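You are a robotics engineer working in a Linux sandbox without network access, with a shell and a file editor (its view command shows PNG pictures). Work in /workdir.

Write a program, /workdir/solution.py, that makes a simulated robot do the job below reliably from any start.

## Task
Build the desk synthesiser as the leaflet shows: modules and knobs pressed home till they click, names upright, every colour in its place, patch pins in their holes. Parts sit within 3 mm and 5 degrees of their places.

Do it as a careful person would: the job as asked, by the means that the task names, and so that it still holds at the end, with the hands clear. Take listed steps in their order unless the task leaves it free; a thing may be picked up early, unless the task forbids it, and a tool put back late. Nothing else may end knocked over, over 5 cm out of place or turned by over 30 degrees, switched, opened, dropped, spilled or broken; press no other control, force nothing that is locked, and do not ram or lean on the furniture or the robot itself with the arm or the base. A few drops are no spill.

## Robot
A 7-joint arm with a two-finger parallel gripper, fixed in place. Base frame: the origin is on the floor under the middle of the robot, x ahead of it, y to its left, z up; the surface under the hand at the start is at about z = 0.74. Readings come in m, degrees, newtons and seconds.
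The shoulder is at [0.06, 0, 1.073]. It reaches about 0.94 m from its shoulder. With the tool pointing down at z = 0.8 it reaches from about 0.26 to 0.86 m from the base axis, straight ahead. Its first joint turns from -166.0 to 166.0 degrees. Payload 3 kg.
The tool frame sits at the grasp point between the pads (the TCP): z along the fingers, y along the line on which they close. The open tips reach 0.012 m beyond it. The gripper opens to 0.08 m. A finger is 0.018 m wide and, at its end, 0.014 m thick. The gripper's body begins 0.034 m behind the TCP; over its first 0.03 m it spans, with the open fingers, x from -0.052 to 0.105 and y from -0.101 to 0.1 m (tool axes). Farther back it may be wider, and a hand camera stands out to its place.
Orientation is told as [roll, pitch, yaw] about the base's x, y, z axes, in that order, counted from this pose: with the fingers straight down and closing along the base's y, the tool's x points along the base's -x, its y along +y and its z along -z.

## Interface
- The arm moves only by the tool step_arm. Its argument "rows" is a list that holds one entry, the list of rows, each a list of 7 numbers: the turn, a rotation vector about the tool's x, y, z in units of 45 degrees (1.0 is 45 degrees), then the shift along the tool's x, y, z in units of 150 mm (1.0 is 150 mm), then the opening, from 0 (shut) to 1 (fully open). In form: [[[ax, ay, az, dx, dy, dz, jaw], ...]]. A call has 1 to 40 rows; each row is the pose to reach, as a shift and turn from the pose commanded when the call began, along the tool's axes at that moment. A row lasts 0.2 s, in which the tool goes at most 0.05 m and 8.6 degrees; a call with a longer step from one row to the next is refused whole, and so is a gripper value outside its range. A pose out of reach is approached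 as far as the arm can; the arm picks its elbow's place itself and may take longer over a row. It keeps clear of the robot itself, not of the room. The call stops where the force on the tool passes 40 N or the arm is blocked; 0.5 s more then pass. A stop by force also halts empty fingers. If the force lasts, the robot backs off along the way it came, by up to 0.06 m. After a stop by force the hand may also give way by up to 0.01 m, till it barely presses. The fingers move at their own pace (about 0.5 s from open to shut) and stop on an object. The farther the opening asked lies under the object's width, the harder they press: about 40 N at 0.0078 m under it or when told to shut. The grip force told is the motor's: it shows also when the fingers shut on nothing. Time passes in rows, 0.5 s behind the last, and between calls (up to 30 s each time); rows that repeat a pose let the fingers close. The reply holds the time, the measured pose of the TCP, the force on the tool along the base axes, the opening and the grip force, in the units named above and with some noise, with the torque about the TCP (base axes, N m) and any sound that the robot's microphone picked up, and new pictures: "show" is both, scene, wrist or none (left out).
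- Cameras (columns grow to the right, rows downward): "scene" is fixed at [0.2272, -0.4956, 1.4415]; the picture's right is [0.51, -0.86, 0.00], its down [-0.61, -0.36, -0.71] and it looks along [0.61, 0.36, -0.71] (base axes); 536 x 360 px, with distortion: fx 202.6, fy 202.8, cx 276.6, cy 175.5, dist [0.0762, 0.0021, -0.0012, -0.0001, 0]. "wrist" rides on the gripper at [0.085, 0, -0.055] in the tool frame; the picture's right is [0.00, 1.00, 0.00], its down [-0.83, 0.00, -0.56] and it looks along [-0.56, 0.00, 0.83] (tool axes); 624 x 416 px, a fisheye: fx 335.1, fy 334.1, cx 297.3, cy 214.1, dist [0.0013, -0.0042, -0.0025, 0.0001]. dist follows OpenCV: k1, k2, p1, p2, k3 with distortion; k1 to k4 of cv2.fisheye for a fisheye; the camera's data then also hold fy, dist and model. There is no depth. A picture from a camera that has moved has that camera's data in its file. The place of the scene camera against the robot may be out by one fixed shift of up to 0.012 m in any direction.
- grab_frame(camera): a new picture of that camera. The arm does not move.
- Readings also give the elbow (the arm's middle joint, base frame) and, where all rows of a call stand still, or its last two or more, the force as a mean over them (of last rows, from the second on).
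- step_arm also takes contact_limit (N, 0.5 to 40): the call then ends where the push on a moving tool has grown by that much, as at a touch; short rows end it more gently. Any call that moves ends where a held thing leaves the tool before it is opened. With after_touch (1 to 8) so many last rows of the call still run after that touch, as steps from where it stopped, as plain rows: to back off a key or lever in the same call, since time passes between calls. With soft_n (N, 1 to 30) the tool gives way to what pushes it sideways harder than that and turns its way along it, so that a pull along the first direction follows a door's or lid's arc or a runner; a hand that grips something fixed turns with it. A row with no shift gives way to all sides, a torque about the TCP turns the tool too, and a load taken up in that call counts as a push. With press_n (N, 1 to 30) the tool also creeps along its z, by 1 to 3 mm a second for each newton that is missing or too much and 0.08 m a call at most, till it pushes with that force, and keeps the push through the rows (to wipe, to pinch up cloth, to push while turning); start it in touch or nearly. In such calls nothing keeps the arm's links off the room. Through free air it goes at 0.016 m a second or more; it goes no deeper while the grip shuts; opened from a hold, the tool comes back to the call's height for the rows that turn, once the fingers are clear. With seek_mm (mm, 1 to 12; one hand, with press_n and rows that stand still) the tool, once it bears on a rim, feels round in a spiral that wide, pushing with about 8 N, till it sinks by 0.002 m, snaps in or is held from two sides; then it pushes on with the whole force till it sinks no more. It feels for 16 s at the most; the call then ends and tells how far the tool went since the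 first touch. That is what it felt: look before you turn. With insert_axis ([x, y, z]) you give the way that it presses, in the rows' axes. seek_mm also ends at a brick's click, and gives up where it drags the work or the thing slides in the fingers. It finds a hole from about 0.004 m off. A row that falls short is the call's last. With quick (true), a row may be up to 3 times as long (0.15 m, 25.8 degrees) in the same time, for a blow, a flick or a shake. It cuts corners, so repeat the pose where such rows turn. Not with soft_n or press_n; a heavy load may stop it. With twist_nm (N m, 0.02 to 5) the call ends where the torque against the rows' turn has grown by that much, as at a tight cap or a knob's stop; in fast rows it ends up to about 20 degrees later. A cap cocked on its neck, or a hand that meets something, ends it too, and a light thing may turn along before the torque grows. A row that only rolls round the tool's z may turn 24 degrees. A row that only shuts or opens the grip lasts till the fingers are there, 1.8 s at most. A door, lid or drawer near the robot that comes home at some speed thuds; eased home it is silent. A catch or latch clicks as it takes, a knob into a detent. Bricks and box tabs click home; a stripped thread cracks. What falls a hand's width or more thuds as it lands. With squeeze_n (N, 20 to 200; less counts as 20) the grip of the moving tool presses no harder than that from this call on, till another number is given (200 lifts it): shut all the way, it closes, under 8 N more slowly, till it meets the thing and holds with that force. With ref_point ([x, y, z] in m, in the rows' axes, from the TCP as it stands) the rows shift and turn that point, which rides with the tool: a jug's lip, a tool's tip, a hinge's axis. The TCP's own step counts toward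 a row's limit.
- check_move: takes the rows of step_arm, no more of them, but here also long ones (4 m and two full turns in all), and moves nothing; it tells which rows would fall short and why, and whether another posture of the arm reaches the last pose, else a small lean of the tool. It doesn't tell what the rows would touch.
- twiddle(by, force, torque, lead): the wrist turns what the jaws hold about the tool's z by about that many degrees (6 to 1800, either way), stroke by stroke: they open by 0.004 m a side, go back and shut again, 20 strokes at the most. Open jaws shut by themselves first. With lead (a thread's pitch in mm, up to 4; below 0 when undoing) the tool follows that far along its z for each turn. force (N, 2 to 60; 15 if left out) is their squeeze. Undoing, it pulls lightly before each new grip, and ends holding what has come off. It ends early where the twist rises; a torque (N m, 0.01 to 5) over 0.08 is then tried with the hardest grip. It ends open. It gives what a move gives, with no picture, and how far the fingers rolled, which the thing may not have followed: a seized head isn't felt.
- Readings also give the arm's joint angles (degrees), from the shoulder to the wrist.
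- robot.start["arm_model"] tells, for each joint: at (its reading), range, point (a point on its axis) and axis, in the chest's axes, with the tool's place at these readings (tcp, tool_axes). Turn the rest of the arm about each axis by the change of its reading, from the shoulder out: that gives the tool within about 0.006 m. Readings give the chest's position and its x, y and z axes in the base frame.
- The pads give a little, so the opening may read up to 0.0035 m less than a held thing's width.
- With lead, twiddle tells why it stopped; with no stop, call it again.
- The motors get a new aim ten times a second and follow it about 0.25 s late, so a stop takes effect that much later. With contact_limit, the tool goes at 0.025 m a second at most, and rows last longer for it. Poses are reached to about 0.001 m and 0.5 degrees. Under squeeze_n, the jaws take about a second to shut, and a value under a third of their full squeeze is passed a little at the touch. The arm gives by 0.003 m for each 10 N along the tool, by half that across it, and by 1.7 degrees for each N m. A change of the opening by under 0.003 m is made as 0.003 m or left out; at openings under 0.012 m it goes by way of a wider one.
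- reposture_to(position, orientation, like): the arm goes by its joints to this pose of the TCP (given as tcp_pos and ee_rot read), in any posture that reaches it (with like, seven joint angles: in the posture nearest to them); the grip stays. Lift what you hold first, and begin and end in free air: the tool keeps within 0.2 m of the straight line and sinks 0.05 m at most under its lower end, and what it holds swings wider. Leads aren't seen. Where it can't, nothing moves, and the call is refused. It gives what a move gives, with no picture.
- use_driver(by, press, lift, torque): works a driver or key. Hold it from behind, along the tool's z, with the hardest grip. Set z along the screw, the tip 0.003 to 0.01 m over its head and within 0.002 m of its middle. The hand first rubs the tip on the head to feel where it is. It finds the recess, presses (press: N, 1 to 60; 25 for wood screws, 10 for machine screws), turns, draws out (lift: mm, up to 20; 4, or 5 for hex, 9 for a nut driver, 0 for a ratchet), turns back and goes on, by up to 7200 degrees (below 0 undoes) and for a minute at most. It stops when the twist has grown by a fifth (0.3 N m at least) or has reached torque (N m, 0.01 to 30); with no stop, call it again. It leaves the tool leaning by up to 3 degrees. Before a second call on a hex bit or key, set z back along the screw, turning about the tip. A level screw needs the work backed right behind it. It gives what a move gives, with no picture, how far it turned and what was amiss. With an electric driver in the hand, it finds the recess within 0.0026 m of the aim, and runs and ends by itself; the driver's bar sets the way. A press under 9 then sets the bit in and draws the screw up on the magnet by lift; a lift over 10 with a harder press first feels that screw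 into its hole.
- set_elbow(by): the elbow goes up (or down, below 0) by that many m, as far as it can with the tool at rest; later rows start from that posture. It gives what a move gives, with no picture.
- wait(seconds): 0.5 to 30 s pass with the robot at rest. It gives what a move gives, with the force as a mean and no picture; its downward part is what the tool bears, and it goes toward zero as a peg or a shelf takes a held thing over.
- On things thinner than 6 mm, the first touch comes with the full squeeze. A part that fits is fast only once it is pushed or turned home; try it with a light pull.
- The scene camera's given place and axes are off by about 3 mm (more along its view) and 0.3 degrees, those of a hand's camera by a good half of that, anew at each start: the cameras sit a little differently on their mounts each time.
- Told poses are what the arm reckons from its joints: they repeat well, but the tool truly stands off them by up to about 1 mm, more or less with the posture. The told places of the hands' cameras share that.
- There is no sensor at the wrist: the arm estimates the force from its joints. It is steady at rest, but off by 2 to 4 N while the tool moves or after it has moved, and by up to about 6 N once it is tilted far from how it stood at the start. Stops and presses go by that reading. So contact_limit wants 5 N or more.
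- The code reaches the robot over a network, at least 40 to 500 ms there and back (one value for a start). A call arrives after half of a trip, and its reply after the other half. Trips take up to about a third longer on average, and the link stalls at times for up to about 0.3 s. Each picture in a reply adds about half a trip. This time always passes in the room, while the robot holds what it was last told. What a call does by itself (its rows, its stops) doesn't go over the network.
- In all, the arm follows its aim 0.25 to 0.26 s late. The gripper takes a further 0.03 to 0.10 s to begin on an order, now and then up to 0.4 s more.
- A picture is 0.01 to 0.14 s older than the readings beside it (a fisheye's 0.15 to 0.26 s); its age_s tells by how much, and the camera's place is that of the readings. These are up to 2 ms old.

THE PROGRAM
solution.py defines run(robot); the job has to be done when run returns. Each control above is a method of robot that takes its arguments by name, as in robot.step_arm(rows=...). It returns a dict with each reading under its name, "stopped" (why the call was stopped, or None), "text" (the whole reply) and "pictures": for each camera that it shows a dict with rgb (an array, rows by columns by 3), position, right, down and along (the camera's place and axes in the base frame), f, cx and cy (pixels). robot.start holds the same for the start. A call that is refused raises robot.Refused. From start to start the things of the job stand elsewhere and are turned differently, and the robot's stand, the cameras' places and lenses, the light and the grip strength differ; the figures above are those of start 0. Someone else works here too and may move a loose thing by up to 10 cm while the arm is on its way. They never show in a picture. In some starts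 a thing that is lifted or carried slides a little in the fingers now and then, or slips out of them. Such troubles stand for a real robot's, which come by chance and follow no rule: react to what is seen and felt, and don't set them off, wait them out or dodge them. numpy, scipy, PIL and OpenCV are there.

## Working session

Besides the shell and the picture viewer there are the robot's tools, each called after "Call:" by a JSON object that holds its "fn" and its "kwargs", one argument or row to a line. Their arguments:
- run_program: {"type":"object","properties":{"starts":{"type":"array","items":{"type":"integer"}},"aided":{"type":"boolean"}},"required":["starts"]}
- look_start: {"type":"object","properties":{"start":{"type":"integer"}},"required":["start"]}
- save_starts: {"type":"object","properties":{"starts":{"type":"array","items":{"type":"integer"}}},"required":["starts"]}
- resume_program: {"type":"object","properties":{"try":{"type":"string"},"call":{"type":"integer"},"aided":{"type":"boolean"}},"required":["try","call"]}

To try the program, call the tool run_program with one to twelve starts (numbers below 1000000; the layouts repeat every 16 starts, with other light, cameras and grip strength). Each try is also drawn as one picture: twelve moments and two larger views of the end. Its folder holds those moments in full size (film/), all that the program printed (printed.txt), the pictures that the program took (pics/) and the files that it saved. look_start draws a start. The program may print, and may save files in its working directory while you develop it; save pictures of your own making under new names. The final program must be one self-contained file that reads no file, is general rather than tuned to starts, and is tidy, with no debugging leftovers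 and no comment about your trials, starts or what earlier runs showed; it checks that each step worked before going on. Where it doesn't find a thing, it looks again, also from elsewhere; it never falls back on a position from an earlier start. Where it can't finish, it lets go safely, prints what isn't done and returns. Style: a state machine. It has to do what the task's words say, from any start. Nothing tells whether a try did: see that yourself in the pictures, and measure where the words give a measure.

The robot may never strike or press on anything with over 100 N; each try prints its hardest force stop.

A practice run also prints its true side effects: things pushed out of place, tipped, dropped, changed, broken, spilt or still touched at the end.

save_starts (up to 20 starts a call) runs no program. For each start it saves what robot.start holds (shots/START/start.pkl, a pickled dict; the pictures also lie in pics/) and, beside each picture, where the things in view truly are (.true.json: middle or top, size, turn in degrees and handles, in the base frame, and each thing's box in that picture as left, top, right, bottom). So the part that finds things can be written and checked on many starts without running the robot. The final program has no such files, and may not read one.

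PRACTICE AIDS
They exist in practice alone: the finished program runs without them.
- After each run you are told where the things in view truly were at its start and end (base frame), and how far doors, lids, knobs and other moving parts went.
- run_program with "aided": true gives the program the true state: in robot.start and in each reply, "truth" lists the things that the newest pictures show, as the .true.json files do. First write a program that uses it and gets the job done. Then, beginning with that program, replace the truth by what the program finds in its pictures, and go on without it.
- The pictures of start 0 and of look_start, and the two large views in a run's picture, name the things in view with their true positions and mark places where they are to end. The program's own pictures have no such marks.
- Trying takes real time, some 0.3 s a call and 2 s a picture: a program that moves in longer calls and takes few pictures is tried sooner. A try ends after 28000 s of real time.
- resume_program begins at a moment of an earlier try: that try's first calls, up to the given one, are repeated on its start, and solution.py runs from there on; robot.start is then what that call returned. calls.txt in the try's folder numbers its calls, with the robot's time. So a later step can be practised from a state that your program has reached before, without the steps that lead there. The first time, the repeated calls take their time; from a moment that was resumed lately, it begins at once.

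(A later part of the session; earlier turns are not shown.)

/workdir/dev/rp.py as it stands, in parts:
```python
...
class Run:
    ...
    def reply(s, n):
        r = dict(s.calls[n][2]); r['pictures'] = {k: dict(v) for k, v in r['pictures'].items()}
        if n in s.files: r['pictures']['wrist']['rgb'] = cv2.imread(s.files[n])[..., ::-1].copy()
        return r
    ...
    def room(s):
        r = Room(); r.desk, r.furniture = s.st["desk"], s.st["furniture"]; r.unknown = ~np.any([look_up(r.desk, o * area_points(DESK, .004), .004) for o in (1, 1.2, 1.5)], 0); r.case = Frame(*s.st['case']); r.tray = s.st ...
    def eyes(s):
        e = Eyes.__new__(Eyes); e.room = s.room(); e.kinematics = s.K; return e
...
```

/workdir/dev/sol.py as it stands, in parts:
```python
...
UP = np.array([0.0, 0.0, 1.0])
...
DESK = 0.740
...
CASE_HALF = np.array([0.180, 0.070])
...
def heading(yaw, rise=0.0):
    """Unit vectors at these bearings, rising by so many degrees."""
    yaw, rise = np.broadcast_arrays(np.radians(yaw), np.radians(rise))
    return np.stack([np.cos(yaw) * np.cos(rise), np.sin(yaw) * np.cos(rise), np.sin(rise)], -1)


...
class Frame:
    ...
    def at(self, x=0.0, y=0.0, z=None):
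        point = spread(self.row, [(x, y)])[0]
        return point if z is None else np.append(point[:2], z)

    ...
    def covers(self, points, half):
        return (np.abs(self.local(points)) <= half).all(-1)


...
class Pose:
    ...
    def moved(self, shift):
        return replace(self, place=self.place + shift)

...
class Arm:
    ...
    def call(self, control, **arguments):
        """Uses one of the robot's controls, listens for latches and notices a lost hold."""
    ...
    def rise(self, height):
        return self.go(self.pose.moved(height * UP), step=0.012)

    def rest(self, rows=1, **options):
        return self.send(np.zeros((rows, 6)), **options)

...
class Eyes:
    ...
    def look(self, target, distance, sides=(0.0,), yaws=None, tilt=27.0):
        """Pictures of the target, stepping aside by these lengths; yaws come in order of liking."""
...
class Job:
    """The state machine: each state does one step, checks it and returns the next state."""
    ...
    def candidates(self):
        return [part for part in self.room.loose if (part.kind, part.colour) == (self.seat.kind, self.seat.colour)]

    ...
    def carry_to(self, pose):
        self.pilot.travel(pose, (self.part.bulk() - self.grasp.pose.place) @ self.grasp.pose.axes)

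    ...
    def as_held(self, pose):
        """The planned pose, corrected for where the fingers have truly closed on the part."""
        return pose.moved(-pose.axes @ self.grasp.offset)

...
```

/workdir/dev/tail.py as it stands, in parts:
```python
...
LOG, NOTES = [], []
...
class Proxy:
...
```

```bash
cd /workdir && cat src/40_room.py
```

```text
# ---------------------------------------------------------------------------------- the room

AREA = Frame(0.45, 0.10, DESK, 0.0)
AREA_HALF = np.array([0.70, 0.95])
WARY_HEIGHT = DESK + 0.125


def texture_agreement(views, greys, z, step):
    """For each cell of the area, how well the views agree on its texture at the height z, and how many."""
    x, y = plan_axes(AREA_HALF, step)
    total, squares, count = np.zeros((3, len(y), len(x)), np.float32)
    for view, grey in zip(views, greys):
        height = view.position[2] - DESK
        aim = (view.on_level(view.middle - (0, 30), DESK) + view.position)[:2] / 2 - AREA.row[:2]
        columns, rows = (np.flatnonzero(np.abs(axis - at) < 1.1 * height) for axis, at in zip((x, y), aim))
        if min(len(columns), len(rows)) < 9 or z > DESK + 0.65 * height:
            continue
        window = np.s_[rows[0]:rows[-1] + 1, columns[0]:columns[-1] + 1]
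        pixels = view.project(lattice(AREA.y + y[rows], AREA.x + x[columns], z)[:, [1, 0, 2]])
        pixels = pixels.reshape(len(rows), len(columns), 2)
        plan = sample(grey, pixels)
        plan -= cv2.blur(plan, (7, 7))
        seen = cv2.erode(sample(view.clear, pixels, cv2.INTER_NEAREST), np.ones((7, 7)))
        plan *= seen / np.sqrt(cv2.blur(plan * plan, (7, 7)) + 1e-5)
        total[window] += plan
        squares[window] += plan * plan
        count[window] += seen
    return cv2.blur((total ** 2 - squares) / (count * (count - 1) + 5), (7, 7)), count


def sweep_levels(views, step):
    """Stereo on level planes: for each cell, the best agreement, its number of views and its height."""
    greys = [cv2.GaussianBlur(view.log.mean(2), (0, 0), 0.35 * step * view.focal[0] / (view.position[2] - DESK))
             for view in views]
    best = [-np.inf]
    for z in DESK + np.append(np.arange(-0.06, 0.14, 0.005), np.arange(0.14, 0.32, 0.01)):
        agreement, count = texture_agreement(views, greys, z, step)
        best = np.where(agreement > best[0], [agreement, count, np.full(count.shape, z)], best)
    return best


def area_points(heights, step):
    x, y = plan_axes(AREA_HALF, step)
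    return np.dstack(np.broadcast_arrays(*np.meshgrid(AREA.x + x, AREA.y + y), heights))


def colour_spread(views, points, known):
    """How far the views differ on these points' colours, once their exposures agree on the known ones."""
    seen = np.array([view.sees(points) for view in views])[..., None]
    colours = np.array([sample(view.log, view.project(points)) for view in views])
    count = np.maximum(seen.sum(0), 1)
    for _ in range(3):
        colours = (colours - (colours * seen).sum(0) / np.float32(count)) * seen
        colours -= (colours[:, known].sum(1) / (seen[:, known].sum(1) + 50))[:, None, None].astype(np.float32) * seen
    return np.sqrt((colours ** 2).sum(0) / np.maximum(count - 1, 1)).mean(-1)


def disc(cells):
    return cv2.getStructuringElement(cv2.MORPH_ELLIPSE, (2 * cells + 1,) * 2)


def cells_of(points, step):
    """Column and row, with fractions, of these points in a map of the area."""
    return (np.asarray(points)[..., :2] - AREA.row[:2] + step * np.round(AREA_HALF / step)) / step


def look_up(image, points, step):
    cells = np.clip(np.rint(cells_of(points, step)).astype(int), 0, np.array(image.shape[1::-1]) - 1)
    return image[cells[..., 1], cells[..., 0]]


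def fill(image, points, step, value):
    hull = cv2.convexHull(np.rint(16 * cells_of(points, step)).astype(np.int32))
    cv2.fillConvexPoly(image, hull, value, shift=4)


def flat_stretches(cells, level):
    """Those of the cells that make up wide stretches of one level."""
    even = cv2.morphologyEx(np.float32(level), cv2.MORPH_GRADIENT, disc(2)) < 0.012
    labels, _ = ndimage.label(cells & even)
    wide = [label for label in np.flatnonzero(np.bincount(labels.ravel()) >= 200)
            if label and level[labels == label].std() < 0.006]
    return cells & (cv2.dilate(np.uint8(np.isin(labels, wide)), disc(4)) > 0)


def hull_of(cells):
    return cv2.fillConvexPoly(cells.copy(), cv2.convexHull(cv2.findNonZero(cells)), 1) > 0


def box_round(cells, long, beyond):
    """The least rectangle round the cells, drawn out at both ends if it is at least so long."""
    middle, sides, turn = cv2.minAreaRect(cv2.findNonZero(cells))
    sides = tuple(side + 2 * beyond * (side == max(*sides, long)) for side in sides)
    return cv2.fillConvexPoly(cells.copy(), np.int32(cv2.boxPoints((middle, sides, turn))), 1) > 0


class Room:
    """What is known of the desk, the furniture round it and the things on it."""

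    COARSE = 0.004

    def __init__(self):
        shape = [len(axis) for axis in plan_axes(AREA_HALF, self.COARSE)][::-1]
        self.desk = np.ones(shape, np.uint8)
        self.unknown = np.zeros(shape, bool)
        self.furniture = np.full(shape, DESK, np.float32)
        self.case = None
        self.tray = None
        self.loose = []
        self.fitted = []
        self.berths = []

    def chart(self, views):
        """Finds the desk top and what stands higher round it; ground beside and behind it counts as unknown."""
        agreement, witnesses, level = sweep_levels(views, self.COARSE)
        sure = agreement > 0.25
        bare, desk = (cv2.morphologyEx(np.uint8(sure & (level > DESK - 0.012) & (level < DESK + rise)),
                                       cv2.MORPH_OPEN, disc(2)) for rise in (0.012, 0.056))
        for _, corners in self.ground_tops():
            fill(bare, corners, self.COARSE, 1)
        labels, _ = ndimage.label(cv2.morphologyEx(desk | bare, cv2.MORPH_CLOSE, disc(12)))
        desk = ndimage.binary_fill_holes(labels == look_up(labels, self.case.at(), self.COARSE))
        self.desk = cv2.morphologyEx(np.uint8(desk), cv2.MORPH_OPEN, disc(8))
        points = area_points(level, self.COARSE)
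        self.unknown = ~np.any([look_up(self.desk, outward * points, self.COARSE) for outward in (1.0, 1.2, 1.5)], 0)
        high = sure & (level > DESK + 0.02)
        high &= (colour_spread(views, points, bare > 0) < 0.2) | flat_stretches(high & (self.desk == 0), level)
        high &= (self.desk == 0) | (witnesses >= 5) | (level < DESK + 0.12)
        labels, _ = ndimage.label(cv2.morphologyEx(np.uint8(high), cv2.MORPH_OPEN, disc(1)))
        high &= (labels > 0) & (np.bincount(labels.ravel())[labels] >= 40)
        heights = cv2.medianBlur(np.float32(np.where(high, level, DESK)), 3)
        heights = cv2.morphologyEx(heights, cv2.MORPH_CLOSE, disc(10))
        self.furniture = np.where(cv2.morphologyEx(bare, cv2.MORPH_CLOSE, disc(12)), np.float32(DESK), heights)
        self.fill_out_tops()
        for part in self.loose:
            self.clear_round(part)

    def fill_out_tops(self):
        """Squares out the flat tops beside the desk, whose plain stretches and far ends go unseen."""
        tall = self.furniture > DESK + 0.06
        labels, count = ndimage.label(cv2.dilate(np.uint8(tall), disc(20)))
        for label in range(1, count + 1):
            thing = tall & (labels == label)
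            height = np.median(self.furniture[thing])
            top = cv2.morphologyEx(np.uint8(thing & (np.abs(self.furniture - height) < 0.012)), cv2.MORPH_OPEN, disc(1))
            if top.any():
                whole = hull_of(top)
                whole &= (self.desk == 0) | (self.desk[whole].mean() < 0.25)
                whole |= box_round(top, 0.25 / self.COARSE, 0.12 / self.COARSE) & ~hull_of(self.desk)
                self.furniture[whole] = np.maximum(self.furniture[whole], height)

    def shun(self, place):
        """Takes the unknown ground round a place where the hand has met something for furniture."""
        near = np.linalg.norm(area_points(DESK, self.COARSE)[..., :2] - place[:2], axis=-1) < 0.2
        self.furniture[near & self.unknown & (self.furniture < WARY_HEIGHT)] = WARY_HEIGHT

    def clear_round(self, part):
        """Takes a part off the chart, on which it would pass for furniture."""
        half = MODULE_HALF[::-1] + 0.045 if part.kind == 'module' else (0.02, 0.02)
        round_part = np.zeros_like(self.desk)
        fill(round_part, part.frame.box(half), self.COARSE, 1)
        self.furniture[(round_part > 0) & (self.furniture < part.centre[2] + 0.035)] = DESK

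    def forget(self, parts):
        self.loose = [part for part in self.loose if part not in parts]

    def take(self, part):
        """Takes a lifted part off the list, and remembers where a module has lain well."""
        self.loose.remove(part)
        if part.kind == 'module' and part.slant < 8.0 and part.foot < RIM + 0.002:
            self.berths.append(part.levelled())

    def on_desk(self, points, beyond):
        """Whether the points lie on the desk once it is widened by this much, or narrowed below 0."""
        change = cv2.dilate if beyond > 0 else cv2.erode
        return look_up(change(self.desk, disc(round(abs(beyond) / self.COARSE))), points, self.COARSE) > 0

    def ground_tops(self):
        tops = []
        if self.case:
            tops += [(MODULE_PANEL, self.case.box((0.116, CASE_HALF[1]), -0.052)),
                     (PATCH_PANEL, self.case.box(CASE_HALF))]
            tops += [(DESK + 0.044, self.case.box((0.006, CASE_HALF[1] + 0.001), x)) for x in (-0.174, 0.174)]
        if self.tray:
            middle = TRAY_HALF - RIM_WIDTH / 2
            tops += [(BOARD, self.tray.box(TRAY_HALF)), (BLOCK, self.tray.box(BLOCK_HALF, 0, BLOCK_Y))]
            for side in (-1, 1):
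                tops += [(RIM, self.tray.box((RIM_WIDTH / 2, TRAY_HALF[1]), side * middle[0])),
                         (RIM, self.tray.box((TRAY_HALF[0], RIM_WIDTH / 2), 0, side * middle[1]))]
        return tops

    def tops(self, without=None):
        parts = [part for part in self.loose if part is not without]
        parts += [seat.part(self.case) for seat in self.fitted]
        return self.ground_tops() + [slab for part in parts for slab in part.slabs()]

    def ground_under(self, point):
        """The height of the desk, tray or case at this point."""
        return max([DESK] + [z for z, corners in self.ground_tops() if cv2.pointPolygonTest(
            np.float32(corners[:, :2]), (float(point[0]), float(point[1])), False) >= 0])

    def inside_case(self, points):
        """Whether some of the points lie well inside the case, and those not all in one open bay."""
        sunk = points[self.case.covers(points, CASE_HALF - 0.006) & (points[:, 2] < PATCH_PANEL - 0.007)]
        filled = [seat.x for seat in self.fitted]
        return len(sunk) > 0 and not any((np.abs(self.case.local(sunk) - (bay, 0.0)) < (0.028, 0.068)).all()
                                         for bay in BAYS if bay not in filled)

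    def hole_at(self, point):
        """Whether the block or the patch panel has a hole under this point."""
        return any(np.linalg.norm(frame.local(point) - holes, axis=1).min() < 0.003
                   for frame, holes in ((self.tray, BLOCK_HOLES), (self.case, HOLES)))

    def block_homes(self, pin):
        """The pin as it would stand in each of the block's free holes."""
        homes = [replace(pin, centre=self.tray.at(*hole, BLOCK + LENGTH['pin'] / 2), axis=-UP) for hole in BLOCK_HOLES]
        return [home for home in homes if all(np.linalg.norm(home.centre - part.centre) > 0.025 for part in self.loose)]


def prism(corners, spans, step):
    """Points along a line in the tool's x and z, drawn out over these spans of its y."""
    corners = np.array(corners)
    edge = np.concatenate([np.linspace(a, b, 1 + math.ceil(np.linalg.norm(b - a) / step))
                           for a, b in zip(corners, corners[1:])])
    across = np.concatenate([np.linspace(a, b, 1 + math.ceil(abs(b - a) / step)) for a, b in spans])
    return np.array([(x, y, z) for x, z in edge for y in across])


def finger_points(opening, width):
    """Points of the pads and of the fingers above them, all the way from opening in to width."""
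    def both(inner, outer):
        return [(side * (width / 2 + inner), side * (opening / 2 + outer)) for side in (-1, 1)]

    pads = prism([(-0.009, -0.008), (-0.009, 0.012), (0.009, 0.012), (0.009, -0.008)], both(0.0, 0.014), 0.002)
    shanks = [prism([(-0.010, top), (-0.010, end), (0.010, end), (0.010, top)], both(0.004, outer), 0.004)
              for top, end, outer in ((-0.018, -0.011, 0.020), (-0.034, -0.018, 0.027))]
    return pads, np.concatenate(shanks)


def lowest_edges(axes):
    """For each turn of the tool, the way from the TCP to the middle of the fingertips' lowest edge."""
    return 0.012 * axes[:, :, 2] - 0.009 * np.sign(axes[:, 2, :1].round(1)) * axes[:, :, 0]


FINGERTIPS = lattice(0.0, np.linspace(-0.05, 0.05, 9), 0.012)
BODY = np.concatenate([
    prism([(-0.030, -0.075), (-0.020, -0.034), (0.020, -0.034), (0.030, -0.075)], [(-0.102, 0.102)], 0.008),
    prism([(-0.052, -0.083), (-0.052, -0.047), (-0.025, -0.047)], [(-0.014, 0.014)], 0.007),
    prism([(0.030, -0.090), (0.080, -0.068), (0.097, -0.051), (0.116, -0.071)], [(-0.014, 0.014)], 0.007)])
FLANGE = np.concatenate([
    prism([(-0.030, -0.10), (0.030, -0.10)], [(-0.102, 0.102)], 0.015),
    prism([(-0.055, -0.19), (-0.055, -0.11), (0.055, -0.11), (0.055, -0.19)], [(-0.07, 0.07)], 0.02)])
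HAND = np.concatenate([FINGERTIPS, BODY[::7], FLANGE])


class Relief:
    """A height map of the room, to tell how low the hand may go."""

    FINE = 0.001

    def __init__(self, room, without=None):
        size = [len(axis) for axis in plan_axes(AREA_HALF, self.FINE)]
        self.heights = cv2.resize(room.furniture, size, interpolation=cv2.INTER_NEAREST)
        for z, corners in sorted(room.tops(without), key=lambda top: top[0]):
            fill(self.heights, corners, self.FINE, float(z))
        self.unknown = room.unknown
        self.widened = {}

    def height(self, points, margin):
        """The highest thing within the margin of each point."""
        step = self.FINE if margin < 0.005 else Room.COARSE
        if margin not in self.widened:
            heights = self.heights if margin < 0.005 else cv2.dilate(self.heights, np.ones((5, 5)))[::4, ::4]
            self.widened[margin] = cv2.dilate(heights, disc(int(margin / step)))
        return look_up(self.widened[margin], points, step)

    def floor(self, places, axes, points, margin):
        """For each tool pose, the height of the tool at which one of these points would touch."""
        lows = []
        for first in range(0, len(places), 200):
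            offsets = points @ axes[first:first + 200].transpose(0, 2, 1)
            lows.append((self.height(places[first:first + 200, None] + offsets, margin) - offsets[..., 2]).max(1))
        return np.concatenate(lows)

    def lowest(self, places, axes, opening, width, margin):
        """The least height of the tool that keeps the hand clear, the pads by this margin."""
        pads, shanks = finger_points(opening, width)
        return np.max([self.floor(places, axes, pads, margin) + 0.0007,
                       self.floor(places, axes, shanks, 0.002) + 0.002,
                       self.floor(places, axes, BODY, 0.005) + 0.002,
                       self.floor(places, axes, FLANGE, 0.008) + 0.01], 0)

    def doubt(self, places, axes):
        """For each tool pose, the share of the hand that is low over unknown ground."""
        points = places[:, None] + HAND @ axes.transpose(0, 2, 1)
        return ((points[..., 2] < DESK + 0.23) & look_up(self.unknown, points, Room.COARSE)).mean(1)

    def wary_floor(self, places, axes):
        """Like floor, for the whole hand, if the unknown ground were all furniture."""
        offsets = HAND @ axes.transpose(0, 2, 1)
        unknown = look_up(self.unknown, places[:, None] + offsets, Room.COARSE)
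        return (np.where(unknown, WARY_HEIGHT, DESK) - offsets[..., 2]).max(1)

    def headroom(self, links):
        """For each posture's links, how far the wrist and the forearm stay over everything."""
        return (links[..., 2] - LINK_RADIUS - self.height(links, 0.048)).min(1)
```

```bash
cd /workdir && python3 - <<'E'
import cv2, numpy as np
ims=[]
for n in [238,239,240,249,250,251,252,253,254]:
    im=cv2.imread(f'runs/037_start180/pics/{n}_wrist.png'); im=cv2.resize(im,None,fx=.75,fy=.75,interpolation=cv2.INTER_AREA); cv2.putText(im,str(n),(5,20),0,.7,(255,0,255),2); ims.append(im)
cv2.imwrite('v/a.png',np.vstack([np.hstack(ims[i:i+3]) for i in range(0,9,3)]))
E
cat dev/mkres.py dev/drop_tail.py | head -90
```

```text
"""mkres.py RUN N_FITTED STATE: solution.py that goes on from a resumed moment with that run's room."""
from rp import *
import base64, zlib
R=Run(sys.argv[1]); st=dict(R.st); st['start']={k:v for k,v in R.calls[0][2].items() if k in('arm_model','chest position','chest axes')}
blob=base64.b85encode(zlib.compress(pickle.dumps(st))).decode()
tail=f'''
import base64, zlib
_ST = pickle.loads(zlib.decompress(base64.b85decode({blob!r})))
_run0 = Job.run
def _resumed(self):
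    r = self.room; st = _ST
    r.desk, r.furniture, r.case, r.tray = st['desk'], st['furniture'], Frame(*st['case']), Frame(*st['tray'])
    r.unknown = ~np.any([look_up(r.desk, o * area_points(DESK, .004), .004) for o in (1, 1.2, 1.5)], 0)
    self.eyes.mount, self.eyes.white = st['mount'], st['white']; r.fitted = self.seats[:{sys.argv[2]}]; self.seat = self.seats[{sys.argv[2]} - 1]
    self.find_case = self.{sys.argv[3]}
    _run0(self)
Job.run = _resumed
_K = Kinematics.__init__
Kinematics.__init__ = lambda self, start: _K(self, _ST['start'])
'''
open('/workdir/solution.py','w').write(open('sol.py').read()+open('tail.py').read()+tail)


# ---- drop harness ----
def run(robot):
    px = Proxy(robot); job = Job(px); arm = job.arm; room = job.room; drops = []
    rng = np.random.default_rng(int(abs(robot.start['pictures']['wrist']['rgb'].sum())))
    try:
        state = job.find_case
        while state != job.choose: state = state()
        keep = rng.integers(0, 3)
        for k, seat in enumerate(job.seats[:5]):
            job.seat = seat
            if not job.candidates(): continue
            job.part = job.candidates()[0]; state = job.inspect
            while state not in (job.insert, job.choose): state = state()
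            if state == job.choose: continue
            if k < keep:
                try:
                    while state != job.choose: state = state()
                except Slipped: arm.rise(0.04)
                continue
            pose = job.as_held(job.goal).moved(0.034 * UP); relief = Relief(room)
            load = (job.part.bulk() - job.grasp.pose.place) @ job.grasp.pose.axes
            path = job.pilot.route(pose, relief, load)
            if path is None: break
            under = np.array([relief.height(p.place + load @ p.axes.T, 0.001).max() for p in path])
            rows = [i for i in range(2, len(path) - 1) if under[i] > 0.765] or [len(path) // 2]
            if k > keep and rng.random() < .7: rows = [i for i in rows if not room.case.covers(path[i].place, CASE_HALF + .04)] or rows
            row = rng.choice(rows); path = path[:row + 2]
            place, axes = arm.place, arm.axes
            rr = [[*map(float, np.append(Rotation.from_matrix(axes.T @ p.axes).as_rotvec() / (np.pi / 4), (p.place - place) @ axes / 0.15)), 0.0 if i < row else 0.3] for i, p in enumerate(path)]
            arm.held_width = None; arm.opening = 0.024
            arm.call(px.step_arm, rows=[rr], show='none'); at = arm.pose
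            arm.rise(0.04); arm.rest(6)
            first = len(px.calls)
            job.eyes.look(np.append(at.place[:2], DESK + 0.03), 0.26, (-0.06, 0.06))
            t = [t for t in arm.reply['truth'] if t['name'] == seat.name] if isinstance(arm.reply.get('truth'), list) else None
            if not t: print('no truth', seat.name, type(arm.reply.get('truth'))); continue
            t = t[0]; c = np.array(t['centre'])
            room.loose.append(Part('module', 'dropped', np.append(c[:2], t['foot_top_z'][1]), heading(t['yaw'] + 90.)))
            job.eyes.look(c, 0.22, (-0.055, 0.055))
            if t['tilt'] > 3:
                for turn in (0, 90, 180, 270):
                    try: job.eyes.look(c, 0.2, yaws=t['yaw'] + turn + np.array([0, 20, -20]), tilt=-8.0)
                    except Hindered: pass
            drops.append(dict(colour=seat.colour, truth=t, at=(at.place, at.yaw), calls=(first, len(px.calls) - 1), fitted=len(room.fitted), case=room.case.row))
            print(seat.name[:4], 'tilt', t['tilt'], 'z', t['foot_top_z'], 'off', (c - at.place)[:2].round(3), end='; ')
    except Exception: print(traceback.format_exc()[-500:])
    open('log.txt', 'w').write('\n'.join(LOG) + '\n'); pickle.dump(px.calls, open('calls.pkl', 'wb')); pickle.dump(drops, open('drops.pkl', 'wb'))
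    pickle.dump(dict(mount=job.eyes.mount, white=job.eyes.white, desk=job.room.desk, furniture=job.room.furniture, case=job.room.case and job.room.case.row, tray=job.room.tray and job.room.tray.row), open('state.pkl', 'wb'))
```

View /workdir/v/a.png

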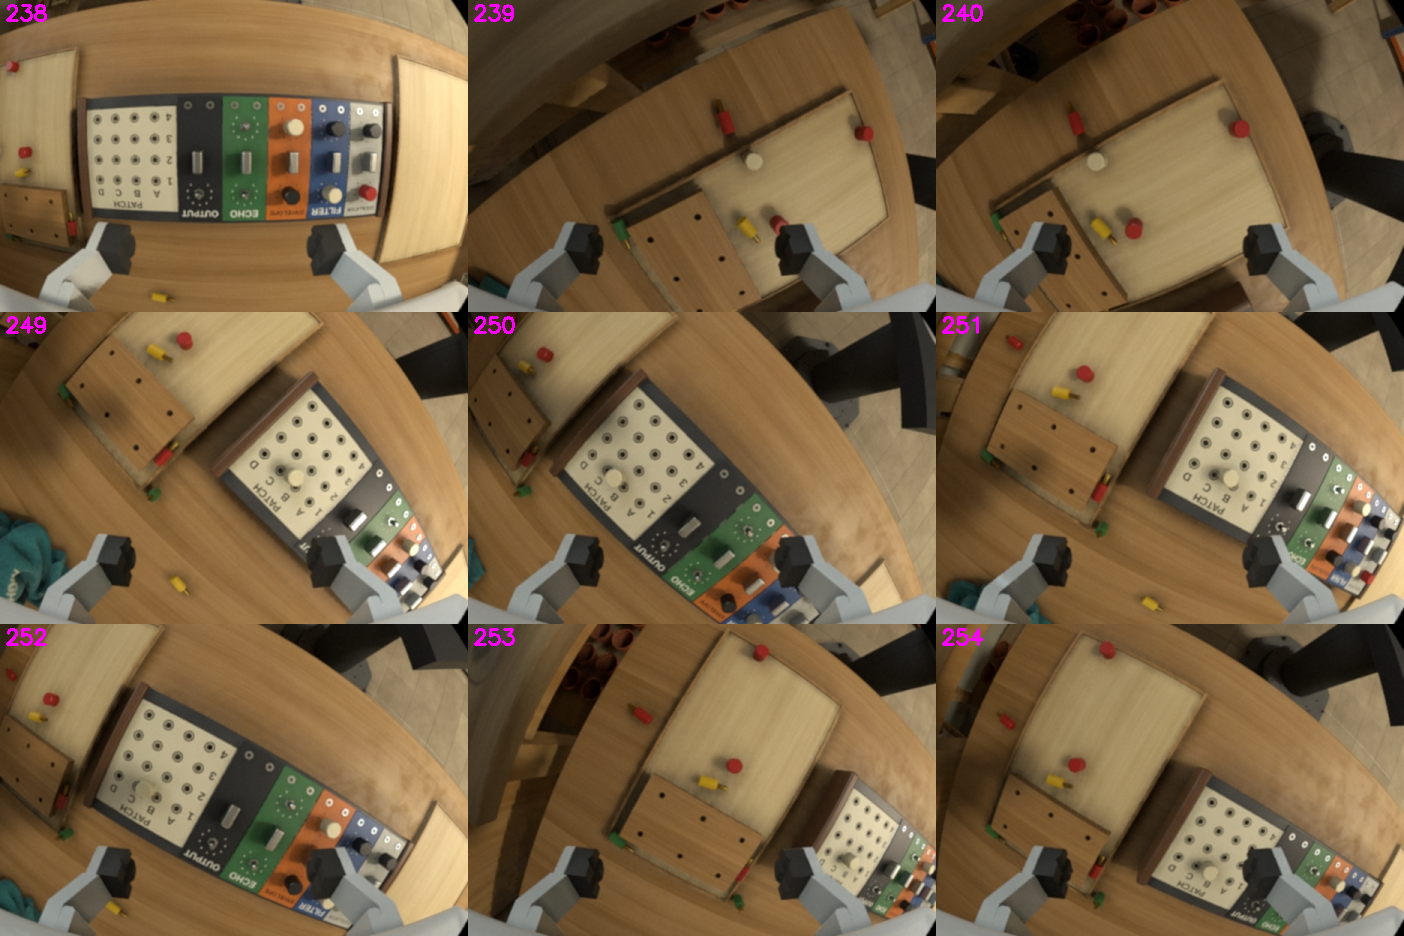

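```bash
cd /workdir && cat > dev/kdrop_tail.py <<'E'


# ---- knob drop harness ----
def run(robot):
    px = Proxy(robot); job = Job(px); arm = job.arm; room = job.room; drops = []
    rng = np.random.default_rng(int(abs(robot.start['pictures']['wrist']['rgb'].sum())))
    def drive(state, stop):
        while state and not stop(state):
            try: state = state()
            except Slipped: state = job.after_slip
            except Hindered: state = job.back_off
        return state
    try:
        drive(job.find_case, lambda s: s == job.choose and len(room.fitted) >= 5)
        used = []
        seats = [s for s in job.seats if s.kind == 'knob' and s.colour != 'red']
        for seat in seats:
            job.seat = seat
            parts = [p for p in job.candidates() if not room.case.covers(p.centre, CASE_HALF + .01)]
            if not parts: continue
            job.part = max(parts, key=lambda p: p.quality)
            state = drive(job.inspect, lambda s: s in (job.insert, job.choose))
            if state != job.insert: continue
            for _ in range(200):
                if seat.colour == 'cream':
                    xy = (rng.uniform(.07, .16), rng.uniform(-.05, .05)) if rng.random() < .85 else (rng.uniform(-.16, -.12), rng.uniform(-.05, .05))
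                else:
                    xy = (rng.uniform(.02, .066), rng.uniform(-.058, .058)) if rng.random() < .75 else (rng.uniform(.07, .16), rng.choice([-1, 1]) * .06)
                if all(np.hypot(xy[0] - u[0], xy[1] - u[1]) > .035 for u in used): break
            used.append(xy)
            goal = job.as_held(job.goal); shift = room.case.at(*xy) - job.home.centre; shift[2] = 0
            pose = goal.moved(shift + rng.uniform(.02, .04) * UP)
            try: job.carry_to(pose)
            except (Slipped, Hindered) as e: print('lost', e)
            place, axes = arm.place, arm.axes
            step = rng.uniform(0, .012) * heading(room.case.yaw + 180 + rng.normal(0, 20))
            rr = [[0., 0., 0., *map(float, k * step @ axes / 0.15), 0.0 if k < 1 else 0.4] for k in range(4)]
            arm.held_width = None; arm.opening = 0.032
            arm.call(px.step_arm, rows=[rr], show='none'); at = arm.pose
            arm.rise(0.04); arm.rest(6)
            first = len(px.calls); truths = []
            under = np.append(at.place[:2], DESK)
            job.eyes.look(under, 0.27, (-0.0675, 0.0675)); truths.append(arm.reply.get('truth'))
            c = np.append(at.place[:2], DESK + .049)
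            for turn in (0, 100):
                job.eyes.look(c, 0.22, (-0.055, 0.055), None if not turn else arm.pose.yaw + turn + np.arange(0., 360., 30.)); truths.append(arm.reply.get('truth'))
            drops.append(dict(colour=seat.colour, truths=truths, at=at.place, calls=(first, len(px.calls) - 1), case=room.case.row))
            print(seat.colour, np.round(xy, 3), end='; ')
    except Exception: print(traceback.format_exc()[-500:])
    open('log.txt', 'w').write('\n'.join(LOG) + '\n'); pickle.dump(px.calls, open('calls.pkl', 'wb')); pickle.dump(drops, open('drops.pkl', 'wb'))
    pickle.dump(dict(mount=job.eyes.mount, white=job.eyes.white, desk=job.room.desk, furniture=job.room.furniture, case=job.room.case and job.room.case.row, tray=job.room.tray and job.room.tray.row), open('state.pkl', 'wb'))
E
cp -r src src_037; cp solution.py dev/final_037.py; cat dev/sol.py dev/tail.py dev/kdrop_tail.py > solution.py; python3 -m py_compile solution.py; cat src/20_arm.py | sed -n '/^class Arm/,$p'
```

```text
class Arm:
    """Moves the tool in the base frame and keeps the latest readings."""

    def __init__(self, robot):
        self.robot = robot
        self.kinematics = Kinematics(robot.start)
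        self.reply = robot.start
        self.opening = FULL_OPENING
        self.gentle = False
        self.held_width = None
        self.clicks = self.pops = 0

    @property
    def place(self):
        return np.array(self.reply['tcp_pos'])

    @property
    def axes(self):
        return Rotation.from_euler('xyz', self.reply['ee_rot'], degrees=True).as_matrix() @ tool_axes(0.0, 0.0)

    @property
    def pose(self):
        return Pose(self.place, *tool_angles(self.axes))

    @property
    def joints(self):
        return np.radians(self.reply['joint angles'])

    @property
    def width(self):
        return self.reply['grip_width']

    def call(self, control, **arguments):
        """Uses one of the robot's controls, listens for latches and notices a lost hold."""
        try:
            self.reply = control(**arguments)
        except self.robot.Refused as refusal:
            raise Hindered(str(refusal)) from None
        sounds = ' '.join(text for text in self.reply['text'].split('\n') if text.startswith('heard'))
        self.pops += sounds.count('pop')
        self.clicks += sounds.count('snap') + sounds.count('click') - sounds.count('pop')
        if self.held_width and (self.width < 0.004 or 'left the tool' in (self.reply['stopped'] or '')):
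            self.held_width = None
            raise Slipped()

    def send(self, steps, show='none', **options):
        """One call of step_arm with these turns and shifts; whether it ran to its end."""
        rows = [[*map(float, step), self.opening / FULL_OPENING] for step in steps]
        squeeze = 20 if self.gentle and not self.opening else 200
        self.call(self.robot.step_arm, rows=[rows], show=show, squeeze_n=squeeze, **options)
        return not self.reply['stopped'] and 'out of reach' not in self.reply['text']

    def run(self, poses, show='none', **options):
        """Runs through poses that lie a row apart; whether the tool came to the last."""
        for first in range(0, len(poses), 40):
            place, axes = self.place, self.axes
            steps = [np.append(Rotation.from_matrix(axes.T @ pose.axes).as_rotvec() / (np.pi / 4),
                               (pose.place - place) @ axes / 0.15) for pose in poses[first:first + 40]]
            if not self.send(steps, show if first + 40 >= len(poses) else 'none', **options):
                return False
        return True

    def go(self, goal, step=0.02, **options):
        """Goes straight to a pose nearby."""
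        start = self.pose
        goal = replace(goal, yaw=start.yaw + wrap(goal.yaw - start.yaw))
        return self.run(line(start, goal, step), **options)

    def feel_to(self, goal):
        """Goes slowly to the pose, or as far as the first touch; the height that is still missing."""
        self.go(goal, step=0.005, contact_limit=8.0)
        return self.place[2] - goal.place[2]

    def rise(self, height):
        return self.go(self.pose.moved(height * UP), step=0.012)

    def rest(self, rows=1, **options):
        return self.send(np.zeros((rows, 6)), **options)

    def open_to(self, opening):
        self.held_width = None
        self.opening = min(opening, FULL_OPENING)
        self.rest(2)

    def shut(self, gentle=False):
        self.opening, self.gentle = 0.0, gentle
        self.rest(3)

    def press(self, force, rows=6, **options):
        """Presses straight down and then takes most of the load off again; whether nothing ended the call early."""
        unstopped = self.rest(rows, press_n=force, insert_axis=[float(-z) for z in self.axes[2]], **options)
        self.ease()
        return unstopped

    def seek(self):
        """Feels round for the opening under the held thing; False where the spiral runs out without one."""
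        self.ease()
        start = self.place
        return not self.press(10.0, rows=3, seek_mm=5) or np.linalg.norm((self.place - start)[:2]) < 0.004

    def ease(self):
        excess = self.reply['wrist_force'][2] - 6.0
        if excess > 4.0:
            self.send([np.append(np.zeros(3), 0.00022 * excess * self.axes[2] / 0.15)])

    def elbow_sags(self):
        """Whether the elbow has wandered from the place over the arm that the plans count on."""
        postures = np.array([self.joints, self.kinematics.posture_for(self.pose)])
        now, planned = self.kinematics.forward(postures)[2][:, 3]
        return np.linalg.norm(now - planned) > 0.035 and now[2] < planned[2] - 0.002

    def lift_elbow(self):
        self.call(self.robot.set_elbow, by=0.3)

    def reposture(self, goal):
        """Goes to the pose by the joints, into the posture with the elbow up."""
        angles = Rotation.from_matrix(goal.axes @ tool_axes(0.0, 0.0)).as_euler('xyz', degrees=True)
        self.call(self.robot.reposture_to, position=goal.place.tolist(), orientation=angles.tolist(),
                  like=np.degrees(self.kinematics.posture_for(goal)).tolist())


def line(start, goal, step):
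    """Poses a row apart from start to goal."""
    shift, angles = goal.place - start.place, np.array([start.yaw, start.tilt, start.bank])
    turn = (goal.yaw, goal.tilt, goal.bank) - angles
    count = max(1, math.ceil(np.linalg.norm(shift) / step), math.ceil(np.linalg.norm(turn) / 7.5))
    return [Pose(start.place + share * shift, *(angles + share * turn)) for share in np.arange(1, count + 1) / count]
```

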